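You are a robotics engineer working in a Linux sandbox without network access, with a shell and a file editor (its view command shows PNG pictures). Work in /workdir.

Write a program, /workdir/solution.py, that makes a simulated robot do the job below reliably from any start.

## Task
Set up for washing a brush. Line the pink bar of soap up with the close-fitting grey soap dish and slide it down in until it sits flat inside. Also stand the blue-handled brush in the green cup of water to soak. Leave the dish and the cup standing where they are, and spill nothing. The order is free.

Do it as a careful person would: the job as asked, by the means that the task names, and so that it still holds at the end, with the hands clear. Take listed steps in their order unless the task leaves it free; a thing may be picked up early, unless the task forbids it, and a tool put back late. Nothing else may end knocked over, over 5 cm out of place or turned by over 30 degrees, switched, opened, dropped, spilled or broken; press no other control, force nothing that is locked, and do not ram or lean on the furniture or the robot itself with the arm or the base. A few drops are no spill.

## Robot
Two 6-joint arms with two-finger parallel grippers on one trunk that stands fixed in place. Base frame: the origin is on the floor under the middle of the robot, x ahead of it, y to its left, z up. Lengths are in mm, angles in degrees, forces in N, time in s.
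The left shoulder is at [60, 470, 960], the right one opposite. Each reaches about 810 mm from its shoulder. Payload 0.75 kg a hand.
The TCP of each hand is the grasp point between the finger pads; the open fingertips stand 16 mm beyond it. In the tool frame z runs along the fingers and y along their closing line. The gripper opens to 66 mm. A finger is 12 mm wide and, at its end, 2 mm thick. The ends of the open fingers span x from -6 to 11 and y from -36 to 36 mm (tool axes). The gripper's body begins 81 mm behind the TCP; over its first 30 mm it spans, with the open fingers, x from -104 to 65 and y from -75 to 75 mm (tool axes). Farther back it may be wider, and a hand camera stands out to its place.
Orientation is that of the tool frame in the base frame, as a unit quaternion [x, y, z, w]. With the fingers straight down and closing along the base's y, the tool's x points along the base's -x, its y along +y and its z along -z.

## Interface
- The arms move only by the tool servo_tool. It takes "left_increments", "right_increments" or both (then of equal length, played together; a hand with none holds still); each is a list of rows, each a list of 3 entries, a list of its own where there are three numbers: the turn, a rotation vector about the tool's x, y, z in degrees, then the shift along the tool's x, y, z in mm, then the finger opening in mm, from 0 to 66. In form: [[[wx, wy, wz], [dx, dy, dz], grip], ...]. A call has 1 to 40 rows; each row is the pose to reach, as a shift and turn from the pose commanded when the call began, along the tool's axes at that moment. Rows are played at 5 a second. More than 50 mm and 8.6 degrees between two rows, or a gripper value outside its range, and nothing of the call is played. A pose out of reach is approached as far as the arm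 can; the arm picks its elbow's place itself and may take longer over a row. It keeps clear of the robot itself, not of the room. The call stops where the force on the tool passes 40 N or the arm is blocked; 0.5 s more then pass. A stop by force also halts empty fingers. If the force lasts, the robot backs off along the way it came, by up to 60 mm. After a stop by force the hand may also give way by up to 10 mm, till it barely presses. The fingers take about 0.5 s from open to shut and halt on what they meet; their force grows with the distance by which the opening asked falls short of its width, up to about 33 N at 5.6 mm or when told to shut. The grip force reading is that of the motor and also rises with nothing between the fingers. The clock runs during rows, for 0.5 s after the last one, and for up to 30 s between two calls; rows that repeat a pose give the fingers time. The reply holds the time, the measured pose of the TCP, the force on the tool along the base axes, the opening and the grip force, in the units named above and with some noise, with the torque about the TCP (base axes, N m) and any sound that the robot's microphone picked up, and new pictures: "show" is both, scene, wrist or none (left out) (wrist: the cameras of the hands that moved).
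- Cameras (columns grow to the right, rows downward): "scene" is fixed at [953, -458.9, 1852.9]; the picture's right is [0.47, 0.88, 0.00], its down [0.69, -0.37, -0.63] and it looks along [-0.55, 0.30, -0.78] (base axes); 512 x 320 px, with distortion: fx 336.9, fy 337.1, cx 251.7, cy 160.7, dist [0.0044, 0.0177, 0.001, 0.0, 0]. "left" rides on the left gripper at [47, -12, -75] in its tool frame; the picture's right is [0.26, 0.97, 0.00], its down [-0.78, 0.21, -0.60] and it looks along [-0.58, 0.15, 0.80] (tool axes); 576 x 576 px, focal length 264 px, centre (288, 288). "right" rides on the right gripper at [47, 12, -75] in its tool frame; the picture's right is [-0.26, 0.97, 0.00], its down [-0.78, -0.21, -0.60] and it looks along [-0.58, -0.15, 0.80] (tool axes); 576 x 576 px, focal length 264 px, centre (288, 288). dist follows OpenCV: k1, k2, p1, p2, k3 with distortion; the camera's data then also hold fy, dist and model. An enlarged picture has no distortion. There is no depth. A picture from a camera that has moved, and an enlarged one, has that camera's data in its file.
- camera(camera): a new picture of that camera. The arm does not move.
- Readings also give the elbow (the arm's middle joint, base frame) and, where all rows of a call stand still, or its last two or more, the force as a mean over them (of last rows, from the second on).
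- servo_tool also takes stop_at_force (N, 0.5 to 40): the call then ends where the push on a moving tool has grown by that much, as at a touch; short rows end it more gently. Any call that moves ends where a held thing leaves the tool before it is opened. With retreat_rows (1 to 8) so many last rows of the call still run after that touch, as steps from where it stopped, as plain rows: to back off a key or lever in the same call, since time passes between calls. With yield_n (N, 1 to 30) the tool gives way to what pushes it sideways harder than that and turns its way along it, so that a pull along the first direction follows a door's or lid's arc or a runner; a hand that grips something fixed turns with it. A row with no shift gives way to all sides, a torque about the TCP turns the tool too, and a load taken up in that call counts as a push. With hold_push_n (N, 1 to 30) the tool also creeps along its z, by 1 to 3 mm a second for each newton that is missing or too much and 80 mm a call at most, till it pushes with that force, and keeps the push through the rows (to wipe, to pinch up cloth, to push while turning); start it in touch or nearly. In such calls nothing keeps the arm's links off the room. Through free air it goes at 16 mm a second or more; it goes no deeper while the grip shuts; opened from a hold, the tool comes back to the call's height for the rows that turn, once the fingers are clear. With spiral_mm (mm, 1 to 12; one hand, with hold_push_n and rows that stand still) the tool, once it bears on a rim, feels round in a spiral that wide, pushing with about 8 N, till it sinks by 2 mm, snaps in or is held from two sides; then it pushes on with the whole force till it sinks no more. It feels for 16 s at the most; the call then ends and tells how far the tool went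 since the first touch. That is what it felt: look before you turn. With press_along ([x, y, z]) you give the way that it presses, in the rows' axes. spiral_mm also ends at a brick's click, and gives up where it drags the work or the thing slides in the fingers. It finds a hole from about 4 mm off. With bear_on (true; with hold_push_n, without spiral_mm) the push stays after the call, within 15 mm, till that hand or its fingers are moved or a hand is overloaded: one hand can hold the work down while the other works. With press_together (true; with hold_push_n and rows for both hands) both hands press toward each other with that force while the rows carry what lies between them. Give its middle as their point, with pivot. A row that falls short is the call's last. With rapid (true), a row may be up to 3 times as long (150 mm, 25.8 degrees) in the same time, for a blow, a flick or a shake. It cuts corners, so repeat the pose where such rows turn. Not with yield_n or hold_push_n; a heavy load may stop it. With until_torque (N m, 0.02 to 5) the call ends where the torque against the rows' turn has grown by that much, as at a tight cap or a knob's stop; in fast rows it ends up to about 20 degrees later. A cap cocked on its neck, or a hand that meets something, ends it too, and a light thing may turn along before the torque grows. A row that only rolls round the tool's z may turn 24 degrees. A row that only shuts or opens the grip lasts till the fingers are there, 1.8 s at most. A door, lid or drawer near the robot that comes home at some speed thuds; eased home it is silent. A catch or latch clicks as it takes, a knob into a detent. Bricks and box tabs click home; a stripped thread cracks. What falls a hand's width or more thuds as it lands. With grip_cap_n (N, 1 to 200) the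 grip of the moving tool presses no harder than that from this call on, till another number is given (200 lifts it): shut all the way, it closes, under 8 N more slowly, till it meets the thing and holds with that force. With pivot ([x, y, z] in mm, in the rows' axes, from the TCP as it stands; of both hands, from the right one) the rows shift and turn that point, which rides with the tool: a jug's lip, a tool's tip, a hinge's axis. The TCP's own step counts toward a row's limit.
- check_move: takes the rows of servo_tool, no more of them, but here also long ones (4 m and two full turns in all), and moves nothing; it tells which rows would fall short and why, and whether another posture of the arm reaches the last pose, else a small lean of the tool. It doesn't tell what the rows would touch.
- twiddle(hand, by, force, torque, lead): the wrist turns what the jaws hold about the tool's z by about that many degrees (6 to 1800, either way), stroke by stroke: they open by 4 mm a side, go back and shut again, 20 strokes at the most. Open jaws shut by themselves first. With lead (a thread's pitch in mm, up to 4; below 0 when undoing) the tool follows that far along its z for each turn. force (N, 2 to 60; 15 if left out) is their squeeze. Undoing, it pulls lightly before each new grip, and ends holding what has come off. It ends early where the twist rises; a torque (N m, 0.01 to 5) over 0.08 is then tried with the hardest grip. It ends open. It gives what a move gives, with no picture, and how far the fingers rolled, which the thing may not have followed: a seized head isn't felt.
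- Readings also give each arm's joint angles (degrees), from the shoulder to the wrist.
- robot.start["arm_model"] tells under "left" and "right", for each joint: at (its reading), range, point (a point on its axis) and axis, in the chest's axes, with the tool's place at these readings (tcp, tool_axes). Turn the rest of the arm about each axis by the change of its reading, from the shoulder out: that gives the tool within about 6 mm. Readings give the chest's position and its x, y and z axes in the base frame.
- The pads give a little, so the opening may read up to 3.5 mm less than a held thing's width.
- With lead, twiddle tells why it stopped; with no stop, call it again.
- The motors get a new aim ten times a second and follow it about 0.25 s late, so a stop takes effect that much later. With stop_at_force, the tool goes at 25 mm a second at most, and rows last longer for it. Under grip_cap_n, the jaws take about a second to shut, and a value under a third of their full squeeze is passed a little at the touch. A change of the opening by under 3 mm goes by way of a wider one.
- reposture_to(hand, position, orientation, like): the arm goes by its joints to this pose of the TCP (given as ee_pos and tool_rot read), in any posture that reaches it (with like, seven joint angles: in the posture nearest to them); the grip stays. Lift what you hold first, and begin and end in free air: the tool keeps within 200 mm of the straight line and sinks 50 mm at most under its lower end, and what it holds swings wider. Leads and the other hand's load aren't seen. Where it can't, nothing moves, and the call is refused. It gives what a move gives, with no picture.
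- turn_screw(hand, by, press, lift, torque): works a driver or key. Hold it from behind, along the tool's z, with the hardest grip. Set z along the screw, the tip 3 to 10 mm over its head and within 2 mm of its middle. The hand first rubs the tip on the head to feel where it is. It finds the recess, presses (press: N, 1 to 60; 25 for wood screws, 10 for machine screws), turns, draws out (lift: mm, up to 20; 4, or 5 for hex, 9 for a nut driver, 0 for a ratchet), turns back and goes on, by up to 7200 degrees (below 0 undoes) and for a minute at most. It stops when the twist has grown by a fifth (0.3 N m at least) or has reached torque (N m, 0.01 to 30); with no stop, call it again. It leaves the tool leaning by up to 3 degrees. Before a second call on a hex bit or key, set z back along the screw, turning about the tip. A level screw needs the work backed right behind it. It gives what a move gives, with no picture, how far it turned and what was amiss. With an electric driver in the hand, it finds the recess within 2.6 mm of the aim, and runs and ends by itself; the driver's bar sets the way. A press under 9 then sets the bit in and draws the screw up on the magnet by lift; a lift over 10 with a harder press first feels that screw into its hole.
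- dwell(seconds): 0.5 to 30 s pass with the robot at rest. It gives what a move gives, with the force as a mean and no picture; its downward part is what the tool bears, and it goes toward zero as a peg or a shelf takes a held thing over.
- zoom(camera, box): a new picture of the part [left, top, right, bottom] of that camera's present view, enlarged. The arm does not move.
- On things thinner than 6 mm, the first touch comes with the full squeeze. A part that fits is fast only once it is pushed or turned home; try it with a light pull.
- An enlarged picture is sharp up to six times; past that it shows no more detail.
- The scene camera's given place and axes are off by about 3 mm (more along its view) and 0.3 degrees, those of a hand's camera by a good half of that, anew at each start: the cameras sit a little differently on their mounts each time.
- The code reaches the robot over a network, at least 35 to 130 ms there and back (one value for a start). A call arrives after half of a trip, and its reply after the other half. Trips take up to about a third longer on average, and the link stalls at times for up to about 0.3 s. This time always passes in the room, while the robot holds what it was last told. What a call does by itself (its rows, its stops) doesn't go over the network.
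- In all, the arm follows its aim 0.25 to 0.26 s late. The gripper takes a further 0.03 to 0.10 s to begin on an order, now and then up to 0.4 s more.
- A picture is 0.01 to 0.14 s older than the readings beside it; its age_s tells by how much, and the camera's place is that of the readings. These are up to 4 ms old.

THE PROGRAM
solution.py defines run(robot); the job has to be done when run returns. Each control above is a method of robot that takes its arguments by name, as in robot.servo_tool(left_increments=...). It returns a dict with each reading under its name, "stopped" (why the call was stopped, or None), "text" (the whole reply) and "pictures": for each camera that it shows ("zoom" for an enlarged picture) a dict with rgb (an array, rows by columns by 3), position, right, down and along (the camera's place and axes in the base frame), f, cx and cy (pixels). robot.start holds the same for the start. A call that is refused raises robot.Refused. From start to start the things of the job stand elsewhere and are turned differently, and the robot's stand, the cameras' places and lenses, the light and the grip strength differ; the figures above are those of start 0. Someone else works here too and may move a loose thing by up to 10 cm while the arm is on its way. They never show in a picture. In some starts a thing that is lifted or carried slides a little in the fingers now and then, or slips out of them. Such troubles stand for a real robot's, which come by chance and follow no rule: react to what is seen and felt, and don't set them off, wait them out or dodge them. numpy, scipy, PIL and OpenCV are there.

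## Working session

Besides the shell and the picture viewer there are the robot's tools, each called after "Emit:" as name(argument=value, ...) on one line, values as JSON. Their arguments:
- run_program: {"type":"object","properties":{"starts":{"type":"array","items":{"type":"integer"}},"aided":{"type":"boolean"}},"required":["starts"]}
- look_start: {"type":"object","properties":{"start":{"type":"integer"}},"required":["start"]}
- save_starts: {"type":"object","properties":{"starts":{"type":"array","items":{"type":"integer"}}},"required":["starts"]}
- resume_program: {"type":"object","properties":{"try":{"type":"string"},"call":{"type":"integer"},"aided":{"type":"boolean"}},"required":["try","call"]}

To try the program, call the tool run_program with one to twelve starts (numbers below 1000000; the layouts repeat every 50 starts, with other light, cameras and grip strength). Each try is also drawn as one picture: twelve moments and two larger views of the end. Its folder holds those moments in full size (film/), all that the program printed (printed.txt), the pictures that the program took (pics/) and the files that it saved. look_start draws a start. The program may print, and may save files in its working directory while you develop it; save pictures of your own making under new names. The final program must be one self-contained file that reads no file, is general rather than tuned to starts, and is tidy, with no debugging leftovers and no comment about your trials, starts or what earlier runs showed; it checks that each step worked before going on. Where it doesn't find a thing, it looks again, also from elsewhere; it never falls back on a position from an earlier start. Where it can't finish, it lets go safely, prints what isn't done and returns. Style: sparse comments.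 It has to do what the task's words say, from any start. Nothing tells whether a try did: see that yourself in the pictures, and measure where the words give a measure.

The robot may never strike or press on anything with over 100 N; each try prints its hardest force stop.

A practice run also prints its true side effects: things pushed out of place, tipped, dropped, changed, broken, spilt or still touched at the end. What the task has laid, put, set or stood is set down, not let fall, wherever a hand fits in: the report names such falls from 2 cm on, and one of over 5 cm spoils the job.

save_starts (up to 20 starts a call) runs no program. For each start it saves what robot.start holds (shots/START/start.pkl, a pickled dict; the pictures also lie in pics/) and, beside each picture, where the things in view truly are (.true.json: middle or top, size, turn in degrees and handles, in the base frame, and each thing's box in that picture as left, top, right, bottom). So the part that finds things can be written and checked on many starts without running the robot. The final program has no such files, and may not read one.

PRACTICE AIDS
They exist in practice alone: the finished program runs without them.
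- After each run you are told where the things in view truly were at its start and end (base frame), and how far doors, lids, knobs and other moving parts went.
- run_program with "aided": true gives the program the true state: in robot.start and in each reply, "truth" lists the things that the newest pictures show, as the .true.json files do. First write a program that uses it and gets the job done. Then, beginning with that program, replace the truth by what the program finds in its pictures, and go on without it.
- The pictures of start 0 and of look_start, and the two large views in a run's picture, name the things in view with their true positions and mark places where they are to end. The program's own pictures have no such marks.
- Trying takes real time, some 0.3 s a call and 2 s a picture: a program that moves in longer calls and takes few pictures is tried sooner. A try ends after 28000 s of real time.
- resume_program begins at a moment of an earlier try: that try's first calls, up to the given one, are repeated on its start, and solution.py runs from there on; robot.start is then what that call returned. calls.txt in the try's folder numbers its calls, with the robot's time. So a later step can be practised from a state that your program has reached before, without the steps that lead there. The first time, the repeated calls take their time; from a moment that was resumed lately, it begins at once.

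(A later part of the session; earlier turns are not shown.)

```bash
cd /workdir && cat src/c_things.py src/d_map.py
```

```text
# ---------------------------------------------------------------- things

# How far a thing may differ from a guess: turns about, then shifts along, its own axes.
LYING = np.array([0, 0, 60, 60, 60, 0.0])
LOOSE = np.array([12, 12, 60, 60, 60, 10.0])
GRIPPED = np.array([0, 25, 6, 25, 5, 10.0])
REACHES = np.array([28, 16, 10, 6, 3, 2, 1.5])


def outline(view, points, count=100):
    """Evenly spaced points of a convex body's outline, as weights on `points`, with normals."""
    uv = view.project(points)
    a = cv2.convexHull(uv.astype(np.float32), returnPoints=False)[:, 0]
    b = np.roll(a, -1)
    lengths = norm(uv[b] - uv[a], axis=1) + 1e-9
    run = np.r_[0, np.cumsum(lengths)]
    at = (np.arange(count) + 0.5) * run[-1] / count
    k = np.searchsorted(run, at) - 1
    a, b = a[k], b[k]
    depth = view.mm_per_pixel(points)
    t = (at - run[k]) / lengths[k]
    t = t * depth[a] / (t * depth[a] + (1 - t) * depth[b])
    weights = np.zeros((count, len(points)))
    weights[np.arange(count), a] = 1 - t
    weights[np.arange(count), b] += t
    normals = (uv[b] - uv[a])[:, ::-1] * [1, -1] / lengths[k, None]
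    return weights, normals * np.sign(((uv[a] - uv[a].mean(0)) * normals).sum())


def find_edges(image, uv, normals, reach):
    """Where `image` falls most steeply along each normal, and by how much."""
    steps = np.arange(-np.ceil(reach) - 2, np.ceil(reach) + 2.1, 0.5)
    profile = sample(image, uv[:, None] + steps[:, None] * normals[:, None])
    fall, steps = profile[:, :-4] - profile[:, 4:], steps[2:-2]
    k = 1 + (fall * np.exp(-0.4 * (steps / reach) ** 2))[:, 1:-1].argmax(1)
    i = np.arange(len(uv))
    offset = steps[k] + 0.5 * peak_offset(fall[i, k - 1], fall[i, k], fall[i, k + 1])
    return uv + offset[:, None] * normals, fall[i, k]


def best_of(found):
    return max(found, key=lambda item: item[0], default=(0, None))


class Thing:
    """A thing known by its colour and convex outline; `pose` is where it was last seen."""
    yaws = range(0, 180, 10)
    uncoloured, firm, freedom = 0, 0.65, 1

    def __init__(self, holder=None):
        self.pose = None
        self.holder = holder
        self.tries = self.blocked = 0

    def middle(self, T):
        return T[:3] @ np.r_[np.mean(self.bounds[:2], 0), 1]

    def reliable(self, points):
        return np.ones(len(points), bool)

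    def distance(self, points):
        low, high, corner = self.bounds
        beyond = np.abs(carry(inv(self.pose), points) - np.add(low, high) / 2) - np.subtract(high, low) / 2
        side = norm(np.maximum(beyond[..., :2] + corner, 0), axis=-1) - corner
        top = beyond[..., 2]
        return np.hypot(np.maximum(side, 0), np.maximum(top, 0)) + np.minimum(np.maximum(side, top), 0)

    def fit(self, views, guess, leeway=LYING, reach=10):
        """Move `guess` onto edges within `reach`.

        Returns the pose, the share of its visible outline that lies on edges, and the share visible.
        """
        images = [self.contrast(*view.tone) for view in views]
        fits = [self.refine(views, images, guess, leeway * self.freedom, REACHES[REACHES <= most]) for most in (reach, 3)]
        return max(fits, key=lambda fit: fit[1] * fit[2])

    def refine(self, views, images, guess, leeway, reaches):
        """The parameters are a change of pose and, for each view, how far its edges bleed outward."""
        def posed(x):
            return guess @ nudge(np.eye(4), x[:6])

        def misses(x):
            T = posed(x)
            return np.concatenate([(((view.project(carry(T, local)) - edge) * normal).sum(1) + bleed) / slack
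                                   for (view, local, edge, normal, slack), bleed in zip(found, x[6:])])

        x = np.zeros(6 + len(views))
        for reach in reaches:
            found, visible = [], 0
            for view, image in zip(views, images):
                weights, normals = outline(view, carry(posed(x), self.points))
                local = weights @ self.points
                points = carry(posed(x), local)
                uv, scale = view.project(points), view.mm_per_pixel(points)
                edges, strength = find_edges(image, uv, normals, np.clip(reach / np.median(scale), 2.5, 40))
                seen = view.shows(uv) & self.reliable(local)
                good = seen & view.shows(edges) & (strength > 0.03)
                visible += seen.sum()
                found.append((view, local[good], edges[good], normals[good],
                              np.maximum(0.6, 0.4 / scale[good]) * max(1, reach / 2.5)))
            if sum(len(item[1]) for item in found) < 12:
                return guess, 0.0, visible / 100
            x = robust_fit(misses, np.r_[leeway / 6, [0.2] * len(views)], x)[0]
        return posed(x), (np.abs(misses(x)) < 2.5).sum() / visible, visible / 100

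    def with_roll(self, view, T):
        return T

    def merit(self, view, T):
        """The share of the thing's core that shows its colour."""
        uv = view.project(carry(T, self.core))
        seen = view.shows(uv)
        return (self.colour(*view.tone_at(uv)) & seen).sum(-1) / np.maximum(seen.sum(-1), 8) + self.uncoloured

    def patches(self, view):
        """Patches of the thing's colour and of about its size, as points at its height."""
        on_table = morph(view.table, cv2.MORPH_DILATE, self.overhang) > view.hidden
        mask = morph(morph(self.colour(*view.tone) & on_table, cv2.MORPH_CLOSE, 5), cv2.MORPH_OPEN, self.grain)
        found = []
        for contour in cv2.findContours(mask, cv2.RETR_EXTERNAL, cv2.CHAIN_APPROX_NONE)[0]:
            points = view.on_plane(contour[:, 0], TABLE + self.height)
            area = cv2.contourArea(cv2.convexHull(points[:, :2].astype(np.float32)))
            x, y, _ = points.mean(0)
            if 0.15 < area / self.area < 5 and 150 < x < 800 and abs(y) < 700:
                found.append((abs(np.log(area / self.area)), points))
        return [points for _, points in sorted(found, key=lambda item: item[0])]

    def guesses(self, view, patch):
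        """The poses round a patch at which the outline meets the most contrast."""
        image, middle = self.contrast(*view.tone), (patch.max(0) + patch.min(0)) / 2
        shifts = np.array(list(product(range(-60, 61, 4), range(-60, 61, 4), [self.rest - self.height])))
        found = []
        for yaw in self.yaws:
            T = shift(middle) @ turn("z", yaw)
            weights, normals = outline(view, carry(T, self.points), 40)
            uv = view.project(carry(T, weights @ self.points) + shifts[:, None])
            step = normals * 3 / view.mm_per_pixel(middle)
            fall = np.clip(sample(image, uv - step) - sample(image, uv + step), -0.01, 0.08)
            score = (fall * view.shows(uv - step) * view.shows(uv + step)).sum(1)
            found.append((score.max(), shift(shifts[score.argmax()]) @ T))
        return [T for _, T in sorted(found, key=lambda item: -item[0])[:3]]

    def judge(self, view, guess):
        """The pose near the guess at which the thing rests on the table, after its merit."""
        T, support, visible = self.fit([view], guess)
        return min(support + 0.8 - self.firm, self.merit(view, T)) * min(1, visible / 0.35), T

    def detect(self, view):
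        return [best_of([self.judge(view, guess) for guess in self.guesses(view, patch)])
                for patch in self.patches(view)[:3]]


class Dish(Thing):
    """Origin on the table, x along its length. Its foot merges with its shadow, so only the rim counts."""
    name, height, rest, area, grain, overhang = "dish", 20, 0, 11000, 7, 1
    points = np.vstack([rounded_box(61, 43.8, 22, 23.6), rounded_box(49, 31.5, 14, 0)])
    core = rounded_box(57, 40, 19, 23)
    bounds = (-62, -45, 0), (62, 45, 24), 22
    firm = 0.45

    def reliable(self, points):
        return points[:, 2] > 22

    @staticmethod
    def contrast(r, g, b):
        return (blur(r + g + b, 6) - r - g - b) / 5

    @staticmethod
    def colour(r, g, b):
        return (g > 0.13) & (g < 0.68) & (np.abs(r - g) < 0.16 * g) & (np.abs(b - g) < 0.25 * g)


class Cup(Thing):
    """Origin on the table."""
    name, height, rest, area, grain, overhang = "cup", 50, 0, 8000, 3, 41
    points = np.vstack([rounded_box(36.7, 36.7, 36.7, 99.5), rounded_box(28, 28, 28, 0)])
    core = np.vstack([rounded_box(33, 33, 33, 95), rounded_box(25, 25, 25, 8)])
    upper_part = np.vstack([points[:48], rounded_box(31, 31, 31, 32)])
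    bounds = (-37, -37, 0), (37, 37, 100), 37
    yaws, uncoloured, freedom = [0], 0.4, (1, 1, 0, 1, 1, 1)

    @staticmethod
    def contrast(r, g, b):
        return np.clip((g - (r + b) / 2) / (g + 0.1), 0, 0.3) - 0.3 * r

    @staticmethod
    def colour(r, g, b):
        return (g > 1.25 * r) & (g > 1.2 * b) & (g > 0.06)


SPOTS, FLIPS, TILTS = np.array(list(product(range(3), (0, 180), range(-45, 56, 5)))).T


def pinches(spots, dip):
    """Tool poses that close across a thing's y at the spots on its x, with the fingertips `dip` below it."""
    tips = shift(np.outer(5.2 * np.abs(np.sin(np.radians(TILTS))) - dip, UP))
    return (shift(np.outer(np.take(spots, SPOTS), [1, 0, 0])) @ turn("z", FLIPS) @ tips @ turn("y", 180 - TILTS)
            @ shift(-3, 0, -16))


class Soap(Thing):
    """Origin at its middle, x along its length."""
    name, height, rest, area, grain, overhang = "soap", 15, 15, 5000, 3, 15
    points = np.vstack([rounded_box(21.7 + 22.4 * r, 22.4 * r, 21.2 * r, z * side) * [1, 1.232, 1]
                        for r, z in ((1, 3), (0.96, 7.2), (0.89, 10.2), (0.78, 12.5), (0.64, 14.3), (0.45, 15.4))
                        for side in (-1, 1)])
    core = 0.8 * points[::7]
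    hull = np.vstack([rounded_box(43, 27, 22, z)[::3] for z in (-15, 15)])
    bounds = (-43, -28, -15), (43, 28, 15), 20
    grasps, grasp_strain = pinches((0, -17, 17), 12), ((TILTS + 5) / 24) ** 2 + 6 * (SPOTS > 0)
    widths, opening, parting, play = (45, 62), 66, 61, 14
    stages = (33, 20, 9)
    seatings = np.array(list(product((0, 180), (0, -9, 9))))
    home_strain = np.abs(seatings[:, 1:]) * 0.8

    @staticmethod
    def contrast(r, g, b):
        return np.clip(2 * (r - g) / (r + g + 1), 0, 0.25)

    @staticmethod
    def colour(r, g, b):
        return (r > 1.13 * g) & (r < 2.3 * g) & (b > 0.95 * g) & (b < 1.05 * r) & (r > 0.3)

    def homes(self):
        yaws, rolls = self.seatings.T
        return self.holder.pose @ shift(np.outer(24 + 0.4 * np.abs(rolls), UP)) @ turn("z", yaws) @ turn("x", rolls)

    def with_roll(self, view, T):
        """The outline hardly tells how the bar is rolled, but the place of the lettering on its top does."""
        seen = self.fit([view], T, LYING, 3)[0]
        x, y = np.meshgrid(np.arange(-22, 22.1, 0.25), np.arange(-13, 13.1, 0.25))
        uv = view.project(carry(seen, np.dstack([x, y, 14.2 - y * y / 90])))
        top = np.log(sample(view.rgb.sum(2), uv) + 20)
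        strokes = np.abs(np.subtract(*(cv2.GaussianBlur(top, (0, 0), sigma, sigmaY=1.5) for sigma in (1.2, 4))))
        valid = morph(view.shows(uv), cv2.MORPH_ERODE, 17)
        rows = np.log((strokes * valid).sum(1) / (valid.sum(1) + 1e-6) + 1e-3)
        clarity = np.convolve(rows, np.repeat([-1 / 20, 0, 1 / 17, 0, -1 / 20], [10, 2, 17, 2, 10]), "valid")
        offset = y[20 + clarity.argmax(), 0]
        if clarity.max() < 0.8 or valid[clarity.argmax():][:41].mean() < 0.6:
            return T
        return T @ turn("x", -np.degrees(offset / 15))

    def pose_in_holder(self, views):
        T, support, visible = self.fit(views, self.homes()[0], LOOSE * [0, 1, 0.3, 0.3, 0.3, 1])
        if support > 0.5 and visible > 0.3 and self.merit(views[0], T) > 0.5:
            return self.with_roll(views[-1], T)
        return None

    def is_inside(self):
        T = inv(self.holder.pose) @ self.pose
        return norm(T[:2, 3]) < 13 and T[2, 3] < 29 and np.abs(T[1:3, 0]).max() < 0.17

    def is_home(self):
        return self.is_inside() and angle(self.pose[:3, 2], UP) < 7

    def touches(self):
        """Tool poses at which shut fingertips bear on the bar's higher side once it lies flat."""
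        flat = shift(*self.pose[:2, 3], TABLE + 24) @ turn("z", heading(self.pose[:3, 0]))
        return flat @ shift(0, 19 * np.sign(self.pose[2, 1]), 22) @ self.grasps[SPOTS == 0]


class Brush(Thing):
    """Origin on its axis where it is gripped, x toward the bristles. The outline is that of the handle."""
    name, height, rest, area, grain, overhang = "brush", 7, 6.5, 1900, 1, 15
    END, NECK, TIP = -73, 84, 139
    points = np.array([[x, r * np.cos(t), 0.84 * r * np.sin(t)]
                       for x, r in ((END, 1.5), (END + 2, 2.8), (-30, 5), (0, 6.5), (30, 7.3), (NECK, 5.8))
                       for t in np.arange(16) * np.pi / 8])
    # Points that look plain, pale blue (the bristles) and deep blue.
    probes = (np.array([*product(range(-72, -39, 8), (-11, 11), [0]), *product((-88, -80, 147, 155), (-6, 0, 6), [0])]),
              np.array(list(product(range(120, 137, 4), range(-8, 9, 4), [0]))),
              np.array(list(product(range(-68, 81, 4), [0], [0]))))
    hull = np.array([[x, side * (13 if x > 90 else 5), 0.0] for x in np.linspace(END, TIP, 15) for side in (-1, 1)])
    bounds = (END, -10, -7), (TIP, 10, 7), 5
    grasps = pinches((0, -42, 65), 6.5)
    grasp_strain = np.where(FLIPS, 2 + ((TILTS + 10) / 24) ** 2, ((TILTS - 12) / 24) ** 2) + 12 * (SPOTS > 0)
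    widths, opening, parting, play = (6, 18), 34, 44, 8
    stages = (135, 105, 55, 20)
    home_strain, freedom = 0, (0, 1, 1, 1, 1, 1)

    @staticmethod
    def contrast(r, g, b):
        return np.clip((b - r) / (b + r + 0.1), 0, 0.4) * 0.5 - 0.25 * r

    @staticmethod
    def colour(r, g, b):
        return (b > 1.45 * r) & (b > 1.3 * g) & (r < 0.55) & (b > 0.12)

    def votes(self, view, T):
        """For the probes of each kind, 1 if one looks right, -1 if it looks wrong, and 0 if it doesn't tell."""
        votes = []
        for probes, scores in zip(self.probes, ((1, -1, -1), (-1, 1, -1), (-1, 0, 1))):
            uv = view.project(carry(T, probes))
            r, g, b = view.tone_at(uv)
            votes.append(np.choose(np.where(self.colour(r, g, b), 2, b - r > 0.08), scores) * view.shows(uv))
        return votes

    def guesses(self, view, patch):
        x, y, _ = patch.mean(0)
        along = heading(np.linalg.svd(patch - patch.mean(0), full_matrices=False)[2][0])
        yaws, slides = np.array(list(product(np.add.outer([0, 180], range(-6, 7, 2)).ravel(), range(-90, 80, 3)))).T
        poses = shift(x, y, TABLE + self.rest) @ turn("z", along + yaws) @ shift(np.outer(slides, [1, 0, 0]))
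        return [poses[np.hstack(self.votes(view, poses)).sum(1).argmax()]]

    def merit(self, view, T):
        votes = np.hstack(self.votes(view, T))
        return votes.sum() / max(np.abs(votes).sum(), 30)

    def homes(self, pitch=72, tip=11):
        """Bristles on the cup's floor, the handle leaning across to the rim."""
        return (self.holder.pose @ turn("z", np.arange(0, 360, 10)) @ shift(tip, 0, 7) @ turn("y", pitch)
                @ shift(-self.TIP, 0, 0))

    def pose_in_holder(self, views):
        """It stands in the cup if its blue shows in the cup's mouth."""
        mouth = carry(self.holder.pose, rounded_box(33, 33, 33, 99))
        blue = [(self.colour(*view.tone) & (view.fill(mouth) > view.hidden)).sum() * view.mm_per_pixel(mouth[0]) ** 2
                for view in views]
        poses = self.homes(64, 23)
        return poses[sum(self.votes(view, poses)[2].sum(1) for view in views).argmax()] if max(blue) > 100 else None

    def is_home(self):
        return self.pose[2, 0] < -0.7


# ---------------------------------------------------------------- the table as a map

def specks(view, grid):
    """The fine marks on the bare table as seen from straight above, and where they are valid."""
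    solid = morph(np.minimum.reduce(view.tone) < 0.55, cv2.MORPH_OPEN, 5)
    solid |= morph(Soap.colour(*view.tone), cv2.MORPH_OPEN, 21)
    solid = morph(solid, cv2.MORPH_CLOSE, 15) | view.hidden | (1 - view.table)
    uv = view.project(grid)
    du, dv = np.gradient(uv, axis=0), np.gradient(uv, axis=1)
    area = np.abs(du[..., 0] * dv[..., 1] - du[..., 1] * dv[..., 0])
    sharp = area > 0.4 * np.maximum(norm(du, axis=-1), norm(dv, axis=-1))
    valid = (sharp & (sample(1 - morph(solid, cv2.MORPH_DILATE, 9), uv) > 0)).astype(np.float32)
    image = sample(np.log(blur(view.rgb, 0.6) + 8), uv) * valid[..., None]
    fine, wide = (blur(image, sigma) / (blur(valid, sigma)[..., None] + 1e-4) for sigma in (1, 5))
    marks = (fine - wide) * valid[..., None]
    return np.tanh((2 * marks - marks.mean(2, keepdims=True)) / 0.06), valid


class TableMap:
    """The table's marks at 1 mm a pixel."""
    CORNER, SIZE, WINDOW = np.array([130, -720]), np.array([800, 1440]), 560
    LEEWAY = np.array([4, 4, 4, 10, 10, 8.0])

    def __init__(self):
        cells = np.moveaxis(np.indices(self.SIZE), 0, -1) + self.CORNER
        self.grid = np.dstack([cells, np.full(self.SIZE, TABLE)])
        self.total = np.zeros(self.grid.shape, np.float32)
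        self.weight = np.zeros(self.SIZE, np.float32)

    def window(self, middle):
        i, j = np.clip(middle[:2] - self.CORNER - self.WINDOW / 2, 0, self.SIZE - self.WINDOW).astype(int)
        return np.s_[i:i + self.WINDOW, j:j + self.WINDOW]

    def add(self, view):
        window = self.window(view.on_plane(view.size / 2, TABLE))
        marks, valid = specks(view, self.grid[window])
        weight = valid * blur(valid, 3) ** 4
        self.total[window] += marks * weight[..., None]
        self.weight[window] += weight

    def room(self, points):
        """How far the points lie inside the bare part of the table."""
        depth = cv2.distanceTransform(morph(self.weight > 0, cv2.MORPH_CLOSE, 11), cv2.DIST_L2, 3)
        return sample(depth, (points[..., :2] - self.CORNER)[..., ::-1])

    def matches(self, view, window, search, half, least):
        """Pixels of the view, the map's points that look like them, and the likeness."""
        grid = self.grid[window]
        marks, valid = specks(view, grid)
        valid = morph(valid, cv2.MORPH_ERODE, 7)
        corners = cv2.cornerMinEigenVal(marks.mean(2) + (marks[..., 0] - marks[..., 2]) / 2, 9, 3) * valid
        peaks = np.argwhere((corners == cv2.dilate(corners, np.ones((17, 17)))) & (corners > 2e-3))
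        pad, side = search + half, 2 * half + 1
        border = (pad, pad), (pad, pad), (0, 0)
        marks = np.pad(marks * valid[..., None], border)
        known = np.pad(self.total[window] / (self.weight[window][..., None] + 1e-6), border)
        energy = cv2.boxFilter((known * known).sum(2), -1, (side, side), normalize=False)[half:, half:]
        found = []
        for i, j in peaks[np.argsort(-corners[tuple(peaks.T)])][:120]:
            patch = marks[i + search:i + search + side, j + search:j + search + side]
            score = cv2.matchTemplate(known[i:i + 2 * pad + 1, j:j + 2 * pad + 1], patch, cv2.TM_CCORR)
            score /= np.sqrt((energy[i:i + 2 * search + 1, j:j + 2 * search + 1] + 2) * (patch * patch).sum())
            u, v = np.unravel_index(score.argmax(), score.shape)
            if score[u, v] > least and min(u, v) > 0 and max(u, v) < 2 * search:
                moved = [u + peak_offset(*score[u - 1:u + 2, v]), v + peak_offset(*score[u, v - 1:v + 2])]
                found.append([*view.project(grid[i, j]), *(grid[i, j, :2] + moved - search), score[u, v]])
        found = np.reshape(found, (-1, 5))
        return found[:, :2], found[:, 2:4], found[:, 4]

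    def locate(self, view, tool, mount):
        """The tool's true pose from the picture of its camera, or None if the picture doesn't tell."""
        ahead = view.on_plane(view.size * [0.5, 0.3], TABLE) - view.pose[:3, 3]
        window = self.window(view.pose[:3, 3] + ahead * min(1, 250 / norm(ahead[:2])))

        def misses(x):
            view.pose = nudge(tool, x) @ mount
            return (view.on_plane(pixels, TABLE)[:, :2] - points).ravel() * 2

        pixels, points, likeness = self.matches(view, window, 50, 20, 0.3)
        if len(pixels) < 4:
            return None
        r = misses(np.zeros(6)).reshape(-1, 2) / 3
        J = np.stack([misses(step).reshape(-1, 2) / 3 - r for step in np.eye(6)], -1) * self.LEEWAY
        trios = np.random.default_rng(0).integers(len(r), size=(1500, 3))
        A, b = J[trios].reshape(-1, 6, 6), r[trios].reshape(-1, 6, 1)
        At = np.swapaxes(A, 1, 2)
        y = -np.linalg.solve(At @ A + np.eye(6), At @ b)[..., 0]
        left = norm(r + np.einsum("nij,kj->kni", J, y), axis=-1)
        best = (np.exp(-(left / 2.3) ** 2) @ likeness - 0.05 * (y * y).sum(1)).argmax()
        pixels, points = pixels[left[best] < 3.3], points[left[best] < 3.3]
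        x = robust_fit(misses, self.LEEWAY, y[best] * self.LEEWAY, scale=4)[0]
        for search, half in ((6, 12), (3, 9)):
            view.pose = nudge(tool, x) @ mount
            pixels, points, _ = self.matches(view, window, search, half, 0.55)
            if len(pixels) < 6:
                return None
            x, doubt = robust_fit(misses, self.LEEWAY, x)
        agreeing = (norm(misses(x).reshape(-1, 2), axis=1) < 2).sum()
        return nudge(tool, x) if agreeing >= 8 and doubt[3:].max() < 2 else None
```

```bash
cd /workdir && cat src/e_arm.py; cat build.sh; cat dev/wrap.py; cat dev/mkdrop.sh; cat dev/drop.py; cat dev/show.sh
```

```text
# ---------------------------------------------------------------- arms

UPPER_ARM, FOREARM, HAND = np.array([59.55, 0, 300]), np.array([0, 0, 300.0]), 199.7
JOINT_LIMITS = np.array([[-110, -80, 25, -165, 12, -172], [110, 68, 165, 165, 123, 172]])
PARKED = np.array([0, -19.8, 90.7, 0, 109.1, 0])
RAIL = np.array([*product((-20, 22), np.linspace(-75, 75, 9), (-81, -97, -113)), *product((-20, 22), (-35, 35), [-135])])
BRACKET = np.array([[x, y, z] for x, z in ((-104, -93), (-83, -101), (-62, -110), (-118, -122), (-30, -120), (-85, -138))
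                    for y in (-23, 0, 23)])
CAMERA = np.array(list(product((44, 64), (-22, 22), (-73, -92))))
BODY = np.vstack([RAIL, BRACKET, CAMERA])
# The open fingers' edges as the camera sees them, projected on the plane of the tips.
NEAR_FINGER = np.array([[4.4, 46.4], [8.9, 33], [-1.4, 33], [-19.4, 39.1]])
FAR_FINGER = np.array([[4.3, 51.4], [8.9, 33], [-1.4, 33], [-20.7, 46.1]])


def finger(gap, side):
    sections = (16, 5.2, 2), (4, 7.6, 7), (-9, 10.2, 12.5), (-29, 14.2, 22), (-48, 21, 38), (-78, 20, 40)
    return np.array([[3 + s * half, side * (gap / 2 + t * thick), z]
                     for z, half, thick in sections for s in (-1, 1) for t in (0, 1)])


class Arm:
    """`readings` and `aim` are joint angles as read and commanded; with `offsets` they become the true ones, `q`."""

    def __init__(self, robot, name):
        self.robot, self.name = robot, name
        self.side = 1 if name == "left" else -1
        self.signs = np.array([-1, 1, 1, -1, 1, -1]) if name == "left" else np.ones(6)
        self.offsets, self.displacement, self.drift = np.zeros(6), np.zeros(3), np.zeros((2, 6))
        self.grip, self.load, self.grasp = 66.0, None, None
        self.reach = 580.0
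        self.read(robot.start)
        self.aim = self.readings - self.lag(self.q).mean(0)
        self.mount = self.calibrate(View(robot.start["pictures"][name]))

    def read(self, reply):
        self.readings = np.array(reply[self.name + "_joint angles"])[[0, 1, 3, 4, 5, 6]] * self.signs
        self.gap = reply[self.name + "_finger_gap"]

    @property
    def q(self):
        return self.readings + self.offsets

    @property
    def shoulder(self):
        return self.displacement + [60, 470 * self.side, 960]

    @property
    def pose(self):
        return self.frames(self.q)[2]

    def frames(self, q):
        q = np.moveaxis(q, -1, 0)
        elbow = shift(self.shoulder) @ turn("z", q[0]) @ turn("y", q[1]) @ shift(UPPER_ARM)
        wrist = elbow @ turn("y", q[2]) @ shift(FOREARM)
        return elbow, wrist, wrist @ turn("z", q[3]) @ turn("y", q[4]) @ turn("z", q[5]) @ shift(0, 0, HAND)

    def adjust_to(self, true):
        """Explain the tool's true pose by offsets of the joints and of the shoulder's place in the map."""
        def misses(x):
            return 20 * change_between(shift(x[6:]) @ self.frames(self.q + x[:6])[2], true)

        x = robust_fit(misses, np.array([0.6, 0.6, 0.8, 2, 2, 2, 5, 5, 2]), scale=1e3)[0]
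        self.offsets, self.displacement = self.offsets + x[:6], self.displacement + x[6:]

    def slack(self, q):
        """How far each joint is from its limits."""
        return np.minimum(q - self.offsets - JOINT_LIMITS[0], JOINT_LIMITS[1] + self.offsets - q)

    def bend_to(self, points, link):
        """The first three joint angles that bring the end of `link`, fixed to the forearm, to the points."""
        def pitch(v):
            return np.degrees(np.arctan2(v[..., 0], v[..., 2]))

        p = points - self.shoulder
        out = np.sqrt(np.maximum(p[..., 0] ** 2 + p[..., 1] ** 2 - link[..., 1] ** 2, 1))
        a, b = norm(UPPER_ARM), np.hypot(link[..., 0], link[..., 2])
        bend = np.degrees(np.arccos(np.clip((out ** 2 + p[..., 2] ** 2 - a * a - b * b) / (2 * a * b), -1, 1)))
        elbow = np.maximum(bend + pitch(UPPER_ARM) - pitch(link), 31)
        end = UPPER_ARM + (turn("y", elbow)[..., :3, :3] @ link[..., None])[..., 0]
        return np.stack([heading(p) - np.degrees(np.arctan2(link[..., 1], out)),
                         np.degrees(np.arctan2(out, p[..., 2])) - pitch(end), elbow], -1)

    def solve(self, T):
        """Joint angles for tool poses, and how far the tool has to lean about its pads to reach them."""
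        pads, length = T @ shift(0, 0, 10), HAND + 10
        out, z = pads[..., :3, 3] - self.shoulder, pads[..., :3, 2]
        far = norm(out, axis=-1)
        cos = (far * far + length * length - self.reach ** 2) / (2 * far * length)
        lean = np.maximum(angle(out, z) - np.degrees(np.arccos(np.clip(cos, -1, 1))), 0)
        axis = np.cross(z, out)
        axis *= (lean / (norm(axis, axis=-1) + 1e-9))[..., None]
        lift = np.minimum(lean, 16)[..., None] * 0.4 * UP
        wrist = nudge(pads, np.concatenate([axis, lift], -1)) @ shift(0, 0, -length)
        q = self.bend_to(wrist[..., :3, 3], FOREARM)
        M = turn("y", -q[..., 1] - q[..., 2]) @ turn("z", -q[..., 0]) @ wrist
        rest = np.stack([np.arctan2(M[..., 1, 2], M[..., 0, 2]), np.arccos(np.clip(M[..., 2, 2], -1, 1)),
                         np.arctan2(M[..., 2, 1], -M[..., 2, 0])], -1)
        return np.concatenate([q, np.degrees(rest)], -1), np.where(cos < 1, lean, 90)

    def joints_for(self, T):
        q, lean = self.solve(T)
        if lean > 35 or self.slack(q).min() < 0:
            raise Setback("a pose is out of reach")
        return q

    def miss(self, T):
        """How far the fingers are from where they would be at the pose T."""
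        return (self.frames(self.joints_for(T))[2] - self.pose)[:3] @ [3, 0, 10, 1]

    def path(self, goal, rise=0.0, drop=0.0):
        """Joint angles along a way that rises, runs straight while the wrist turns, and drops to the goal."""
        a, b = self.frames(np.array([self.q, goal]))[2][:, :3, 3]
        t = np.linspace(0, 1, 61)[:, None]
        points = np.vstack([a + rise * UP * t[:-1:3], (a + rise * UP) * (1 - t) + (b + drop * UP) * t,
                            b + drop * UP * (1 - t[3::3])])
        wrist = self.q[3:] + np.r_[np.zeros(20), t[:, 0], np.ones(20)][:, None] * (goal - self.q)[3:]
        link = FOREARM + (turn("z", wrist[:, 0]) @ turn("y", wrist[:, 1]))[:, :3, 2] * HAND
        return np.hstack([self.bend_to(points, link), wrist])

    def lag(self, q):
        """Where friction and weight leave the joints, against their aim, after turning down and up."""
        _, wrist, tool = (norm(T[:2, 3] - self.shoulder[:2]) for T in self.frames(q))
        return self.drift + [[0.15, 0.4 + 0.003 * wrist + 0.0017 * tool, 0.95, 0.27, 0.27, 0.27],
                             [-0.15, 0.2, -0.15, -0.27, -0.27, -0.27]]

    def send(self, aims):
        base = inv(self.frames(self.aim)[2])
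        steps = [change_between(np.eye(4), base @ T) for T in self.frames(aims)[2]]
        rows = [[step[:3].tolist(), step[3:].tolist(), float(self.grip)] for step in steps]
        self.command(self.robot.servo_tool, aims[-1], **{self.name + "_increments": rows}, show="none")

    def command(self, control, aim, **arguments):
        try:
            reply = control(**arguments)
        except self.robot.Refused as refusal:
            raise Setback(f"a move was refused ({refusal})")
        self.read(reply)
        self.aim = aim
        if reply["stopped"]:
            self.drift[:] = 0
            self.aim = self.readings - self.lag(self.q).mean(0)
            if self.q[2] < 56:  # the straighter the elbow, the more the joints' friction reads as a force
                self.reach = max(self.reach - 7, 560)
        if self.load and self.gap < self.load.widths[0]:
            self.load = None
            raise Setback("it slipped out")
        if reply["stopped"]:
            raise Setback(f"the arm stopped ({reply['stopped']})")

    def follow(self, path, step=25.0):
        """Run along joint angles, leading each joint by its lag."""
        aims, at, way = [self.aim], self.q, np.zeros(6, int)
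        for q in path:
            moving = np.abs(q - at) > 0.06
            way = np.where(moving, q > at, way)
            at = np.where(moving, q, at)
            aims.append(np.where(moving, q - self.offsets - self.lag(q)[way, range(6)], aims[-1]))
        aims, moved = np.array(aims), at != self.q
        poses = self.frames(aims)[2]
        strides = np.array([change_between(A, B) for A, B in zip(poses, poses[1:])])
        run = np.r_[0, np.cumsum(np.maximum(norm(strides[:, :3], axis=1) / 6.5, norm(strides[:, 3:], axis=1) / step))]
        marks = np.linspace(0, run[-1], int(run[-1]) + 2)
        last = marks[-1] - marks[-2]
        marks = np.r_[marks[1:-1], run[-1] - last * np.array([0.4, 0.1, 0, 0])]
        rows = np.column_stack([np.interp(marks, run, column) for column in aims.T])
        for part in np.array_split(rows, len(rows) // 25 + 1):
            self.send(part)
        surprise = self.readings - self.aim - self.lag(self.q)[way, range(6)]
        self.drift[way, range(6)] += 0.7 * np.clip(surprise, -0.8, 0.8) * moved

    def settle(self, goal, within, tries):
        for _ in range(tries):
            miss = change_between(self.pose, self.frames(goal)[2])
            if max(norm(miss[:3]), norm(miss[3:])) < within:
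                break
            self.follow(self.path(goal))

    def move(self, T, step=12.0, tries=2):
        """Go straight to the pose T nearby."""
        goal = self.joints_for(T)
        if np.abs(goal - self.q).max() > 60:
            raise Setback("the wrist would have to flip")
        self.follow(self.path(goal), step)
        self.settle(goal, 1.6, tries)

    def set_grip(self, grip):
        self.grip = grip
        self.send(np.tile(self.aim, (5, 1)))

    def reposture(self, aim):
        """Go by the joints, after which the aim is known exactly."""
        T = self.frames(aim)[2]
        self.drift[:] = 0
        self.command(self.robot.reposture_to, aim, hand=self.name, position=(T[:3, 3] - self.displacement).tolist(),
                     orientation=Rotation.from_matrix(T[:3, :3]).as_quat().tolist(),
                     like=np.insert(aim * self.signs, 2, 0).tolist())

    def links(self, q):
        """Points on the axis of the wrist and the forearm."""
        elbow, wrist, tool = self.frames(q)
        forearm = np.linspace(wrist[..., :3, 3], elbow[..., :3, 3], 6, axis=-2)
        return np.concatenate([carry(tool, np.array([[0, 0, -160.0]])), forearm], -2)

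    def hide_in(self, view, beyond):
        """Mark the parts of this arm that lie in front of the point `beyond`."""
        cube = np.array(list(product((-32, 32), repeat=3)))
        links = self.links(self.q)[:, None] + cube
        parts = [carry(self.pose, part) for part in (finger(self.gap, -1), finger(self.gap, 1), RAIL, BRACKET, CAMERA)]
        for part in parts + [np.vstack(links[:2]), np.vstack(links[1:])]:
            if view.mm_per_pixel(part.mean(0)) < view.mm_per_pixel(beyond):
                view.hide(part)

    def picture(self):
        view = View(self.robot.camera(camera=self.name)["pictures"][self.name])
        view.pose = self.pose @ self.mount
        for side in (-1, 1):
            for part in (finger(self.gap, side)[:16], finger(self.gap, side)[12:]):
                view.hide(carry(self.pose, part))
        return view

    def calibrate(self, view):
        """The camera's pose on the hand, from the open fingertips in its picture."""
        view.pose = inv(self.pose) @ view.pose
        view.pose[:3, 3] = 47.1, -12.5 * self.side, -75.9
        points, normals = [], []
        for corners, side in ((NEAR_FINGER, -self.side), (FAR_FINGER, self.side)):
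            corners = np.column_stack([corners * [1, side], np.full(4, 15.5)])
            uv = view.project(corners)
            for k in range(3):
                normal = (uv[k + 1] - uv[k])[::-1] * [1, -1]
                points += list(np.linspace(corners[k], corners[k + 1], 12)[2:-2])
                normals += [normal / norm(normal) * np.sign(normal @ (uv[k] - uv.mean(0)))] * 8
        points, normals = np.array(points), np.array(normals)

        def misses(x):
            return ((view.project(points - x) - edges) * normals).sum(1)

        x = np.zeros(3)
        for reach in (14, 4):
            edges = find_edges(-view.tone[1], view.project(points - x), normals, reach)[0]
            x = robust_fit(misses, np.ones(3), x, scale=reach / 4)[0]
        agreeing = (np.abs(misses(x)) < 1.5).mean()
        return shift(x) @ view.pose if agreeing > 0.7 and norm(x) < 9 else view.pose
#!/bin/sh
cd /workdir
cat src/*.py > dev/prog.py
if [ "$1" = final ]; then cp dev/prog.py solution.py; else cat dev/prog.py dev/wrap.py > solution.py; fi


# ================= DEV ONLY
import pickle, time, traceback
np.set_printoptions(precision=1, suppress=True, linewidth=200, floatmode='fixed')
class Spy:
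    def __init__(s, robot):
        s._r = robot; s.start = robot.start; s.Refused = robot.Refused; s.log = [('start', {}, s.pack(robot.start))]
    def pack(s, r):
        r = dict(r)
        r['pictures'] = {k: dict(p, rgb=cv2.imencode('.png', p['rgb'])[1]) for k, p in r.get('pictures', {}).items()}
        return r
    def __getattr__(s, name):
        def f(**k):
            try: r = getattr(s._r, name)(**k)
            except s.Refused as e:
                s.log.append((name, k, str(e))); raise
            if not type(s._r).__name__ == 'Fake': s.log.append((name, k, s.pack(r)))
            N[0] += 1
            if r.get('stopped'): print('   STOPPED', N[0], r['stopped'])
            LAST.update({a: b for a, b in r.items() if a != 'pictures'})
            return r
        return f
N = [0]; LAST = {}; QUIET = [0]; HOOK = []
def pose_s(T):
    return f"{T[:3,3]} yaw {heading(T[:3,0]):.1f} pitch {np.degrees(np.arcsin(np.clip(-T[2,0],-1,1))):.1f} roll {np.degrees(np.arcsin(np.clip(T[2,1],-1,1))):.1f}"
def patch(cls, name, after):
    orig = getattr(cls, name)
    def f(s, *a, **k):
        t0 = time.time(); r = orig(s, *a, **k); after(s, r, time.time() - t0, *a, **k); return r
    setattr(cls, name, f)
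_det = Thing.detect
def det(s, view):
    QUIET[0] += 1
    try: r = _det(s, view)
    finally: QUIET[0] -= 1
    if r: print(f'   #{N[0]} detect {s.name}', [(round(float(m), 2), T[:2, 3].round().tolist(), round(heading(T[:3, 0]))) for m, T in r])
    for h in HOOK: h('detect', s, [view], [T for m, T in r])
    return r
Thing.detect = det
def a_fit(s, r, dt, views, guess, *a, **k):
    if QUIET[0] or (len(a) > 1 and a[1] == 3) or (r[1] == 0 and len(a) and a[0][2] == 18): return
    print(f'   #{N[0]} fit {s.name} v{len(views)} sup {r[1]:.2f} vis {r[2]:.2f} {pose_s(r[0])} d {change_between(np.eye(4), inv(guess) @ r[0])}')
    for h in HOOK: h('fit', s, views, [r[0]])
patch(Thing, 'fit', a_fit)
patch(Job, 'hand_view', lambda s, r, dt, arm: print(f'   #{N[0]} hand {arm.name} located {r[1]} off {arm.offsets} {arm.displacement} at {arm.pose[:3,3]} {dt:.1f}s'))
def a_follow(s, r, dt, path, *a, **k):
    print(f'   #{N[0]} t{LAST["clock"]} follow {s.name} miss {change_between(s.frames(path[-1])[2], s.pose)} lag {np.array2string(s.readings - s.aim, precision=2)} q {s.q} F {norm(LAST[s.name + "_wrist_force"]):.0f} gap {s.gap}')
patch(Arm, 'follow', a_follow)
patch(Arm, 'set_grip', lambda s, r, dt, g: print(f'   #{N[0]} grip {s.name} {g} gap {s.gap} force {LAST[s.name + "_finger_force"]}'))
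patch(Job, 'choose_grasp', lambda s, r, dt, th: print(f'#{N[0]} GRASP {th.name} {r[0].name} tilt {np.degrees(np.arcsin(-r[1][2,0])):.0f} x {(r[1] @ [3,0,16,1])[0]:.0f} at {pose_s(th.pose)} {dt:.1f}s'))
patch(Job, 'choose_rest', lambda s, r, dt, *a, **k: print(f'#{N[0]} REST {pose_s(r[0])} cost {r[1]:.1f} {dt:.1f}s'))
patch(Job, 'pick', lambda s, r, dt, th: print(f'#{N[0]} PICKED {th.name} gap {r.gap}'))
patch(Job, 'look_at_load', lambda s, r, dt, arm: print(f'   #{N[0]} inhand {pose_s(turn("y",180) @ inv(arm.grasp))}'))
patch(Job, 'release', lambda s, r, dt, *a: print(f'#{N[0]} RELEASED'))
patch(Job, 'find_in_holder', lambda s, r, dt, th, *v: r and print(f'#{N[0]} HOME? {th.name} {th.is_home()}', pose_s(inv(th.holder.pose) @ th.pose)))
patch(Soap, 'with_roll', lambda s, r, dt, v, T: print(f'   #{N[0]} stamp', 'none' if r is T else f'{np.degrees(np.arcsin(r[2,1])):.1f}', truth_s()))
def truth_s():
    t = [x for x in LAST.get('truth', []) if x['name'] == 'brush soap']
    return f"(true tilt {t[0]['tilt']} {t[0]['centre']})" if t else ''
patch(Job, 'tip_flat', lambda s, r, dt, *a: print(f'#{N[0]} TIPPED', truth_s()))
_run = run
def run(robot):
    import io, contextlib
    spy = Spy(robot); t0 = time.process_time(); out = io.StringIO(); real = type(robot).__name__ != 'Fake'
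    try:
        with contextlib.redirect_stdout(out):
            try: _run(spy)
            except Exception: print(traceback.format_exc())
    finally:
        text = out.getvalue()
        if real:
            pickle.dump(spy.log, open('log.pkl', 'wb')); open('dev.txt', 'w').write(text)
            print('\n'.join(l[:110] for l in text.splitlines() if l[:1] not in ' #')[-500:])
            print('cpu', round(time.process_time() - t0), 'calls', N[0])
        else: print(text)
#!/bin/sh
# mkdrop.sh "['soap']" RMIN RMAX YAW
cd /workdir; ./build.sh; sed "s/DROPLIST/$1/; s/RMIN/$2/; s/RMAX/$3/; s/YAW/$4/" dev/drop.py >> solution.py

# ================= DEV ONLY: lets go on the way, to practise recovery
DROP = DROPLIST
_place = Job.place; DONE = set()
def place(s, arm):
    th = arm.load
    if th.name in DONE or th.name not in DROP: return _place(s, arm)
    DONE.add(th.name)
    rng = np.random.default_rng(int(abs(sum(s.robot.start['left_ee_pos']) * 1000 + sum(s.robot.start['right_ee_pos']) * 77)))
    s.look_at_load(arm)
    if th is s.soap:
        for _ in range(200):
            a, r = rng.uniform(0, 2 * np.pi), rng.uniform(RMIN, RMAX)
            T = th.holder.pose @ shift(r * np.cos(a) * 1.2, r * np.sin(a), 55) @ turn('z', rng.choice([0, 180]) + rng.normal(0, YAW))
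            if T[0, 3] > s.dish.pose[0, 3] - 60 and s.strain(arm, (T @ arm.grasp)[None], th, [s.dish], 20)[0] < 8 and T[1, 3] < s.dish.pose[1, 3] + 25: break
        else: return _place(s, arm)
        s.travel(arm, T @ arm.grasp)
    else:
        for _ in range(400):
            a, r = rng.uniform(0, 2 * np.pi), rng.uniform(42, 70)
            T = th.holder.pose @ shift(r * np.cos(a), r * np.sin(a), 12) @ turn('z', np.degrees(a) + rng.choice([90, -90]) + rng.normal(0, 15)) @ shift(rng.uniform(-40, 40), 0, 0)
            pts = carry(T, th.hull)
            if s.map.room(pts).min() > -10 and pts[:, 0].min() > 330 and min(o.distance(pts).min() for o in s.others(th)) > -6 and s.strain(arm, (raised(T, 100) @ arm.grasp)[None], th, [], 20)[0] < 8: break
        else: return _place(s, arm)
        s.travel(arm, raised(T, 100) @ arm.grasp)
    print(f'DROP {th.name}', pose_s(inv(th.holder.pose) @ T)[:40])
    arm.load = None; arm.set_grip(66); s.back_off(arm); s.park(arm)
    s.robot.camera(camera='scene')
    tr = {t['name']: t for t in LAST.get('truth', [])} if isinstance(LAST.get('truth'), list) else {}
    print('   TRUTH', LAST.get('truth'))
    raise Setback('dropped on purpose')
Job.place = place
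if 'brush' not in DROP:
    _survey = Job.survey
    Job.survey = lambda s: [t for t in _survey(s) if t is s.soap]
if 'soap' not in DROP:
    _survey = Job.survey
    Job.survey = lambda s: [t for t in _survey(s) if t is s.brush]
#!/bin/sh
# show.sh RUN from to [grep -v pattern]
awk -v a=$2 -v b=$3 '{ if (match($0,/#[0-9]+/)) n=substr($0,RSTART+1,RLENGTH-1)+0; if (n>=a && n<=b) print }' runs/$1/dev.txt | grep -v "${4:-follow}" | sed 's/ lag .* q / q /; s/located //; s/  */ /g; s/ pitch -*0.0 roll -*0.0//' | cut -c1-150
```

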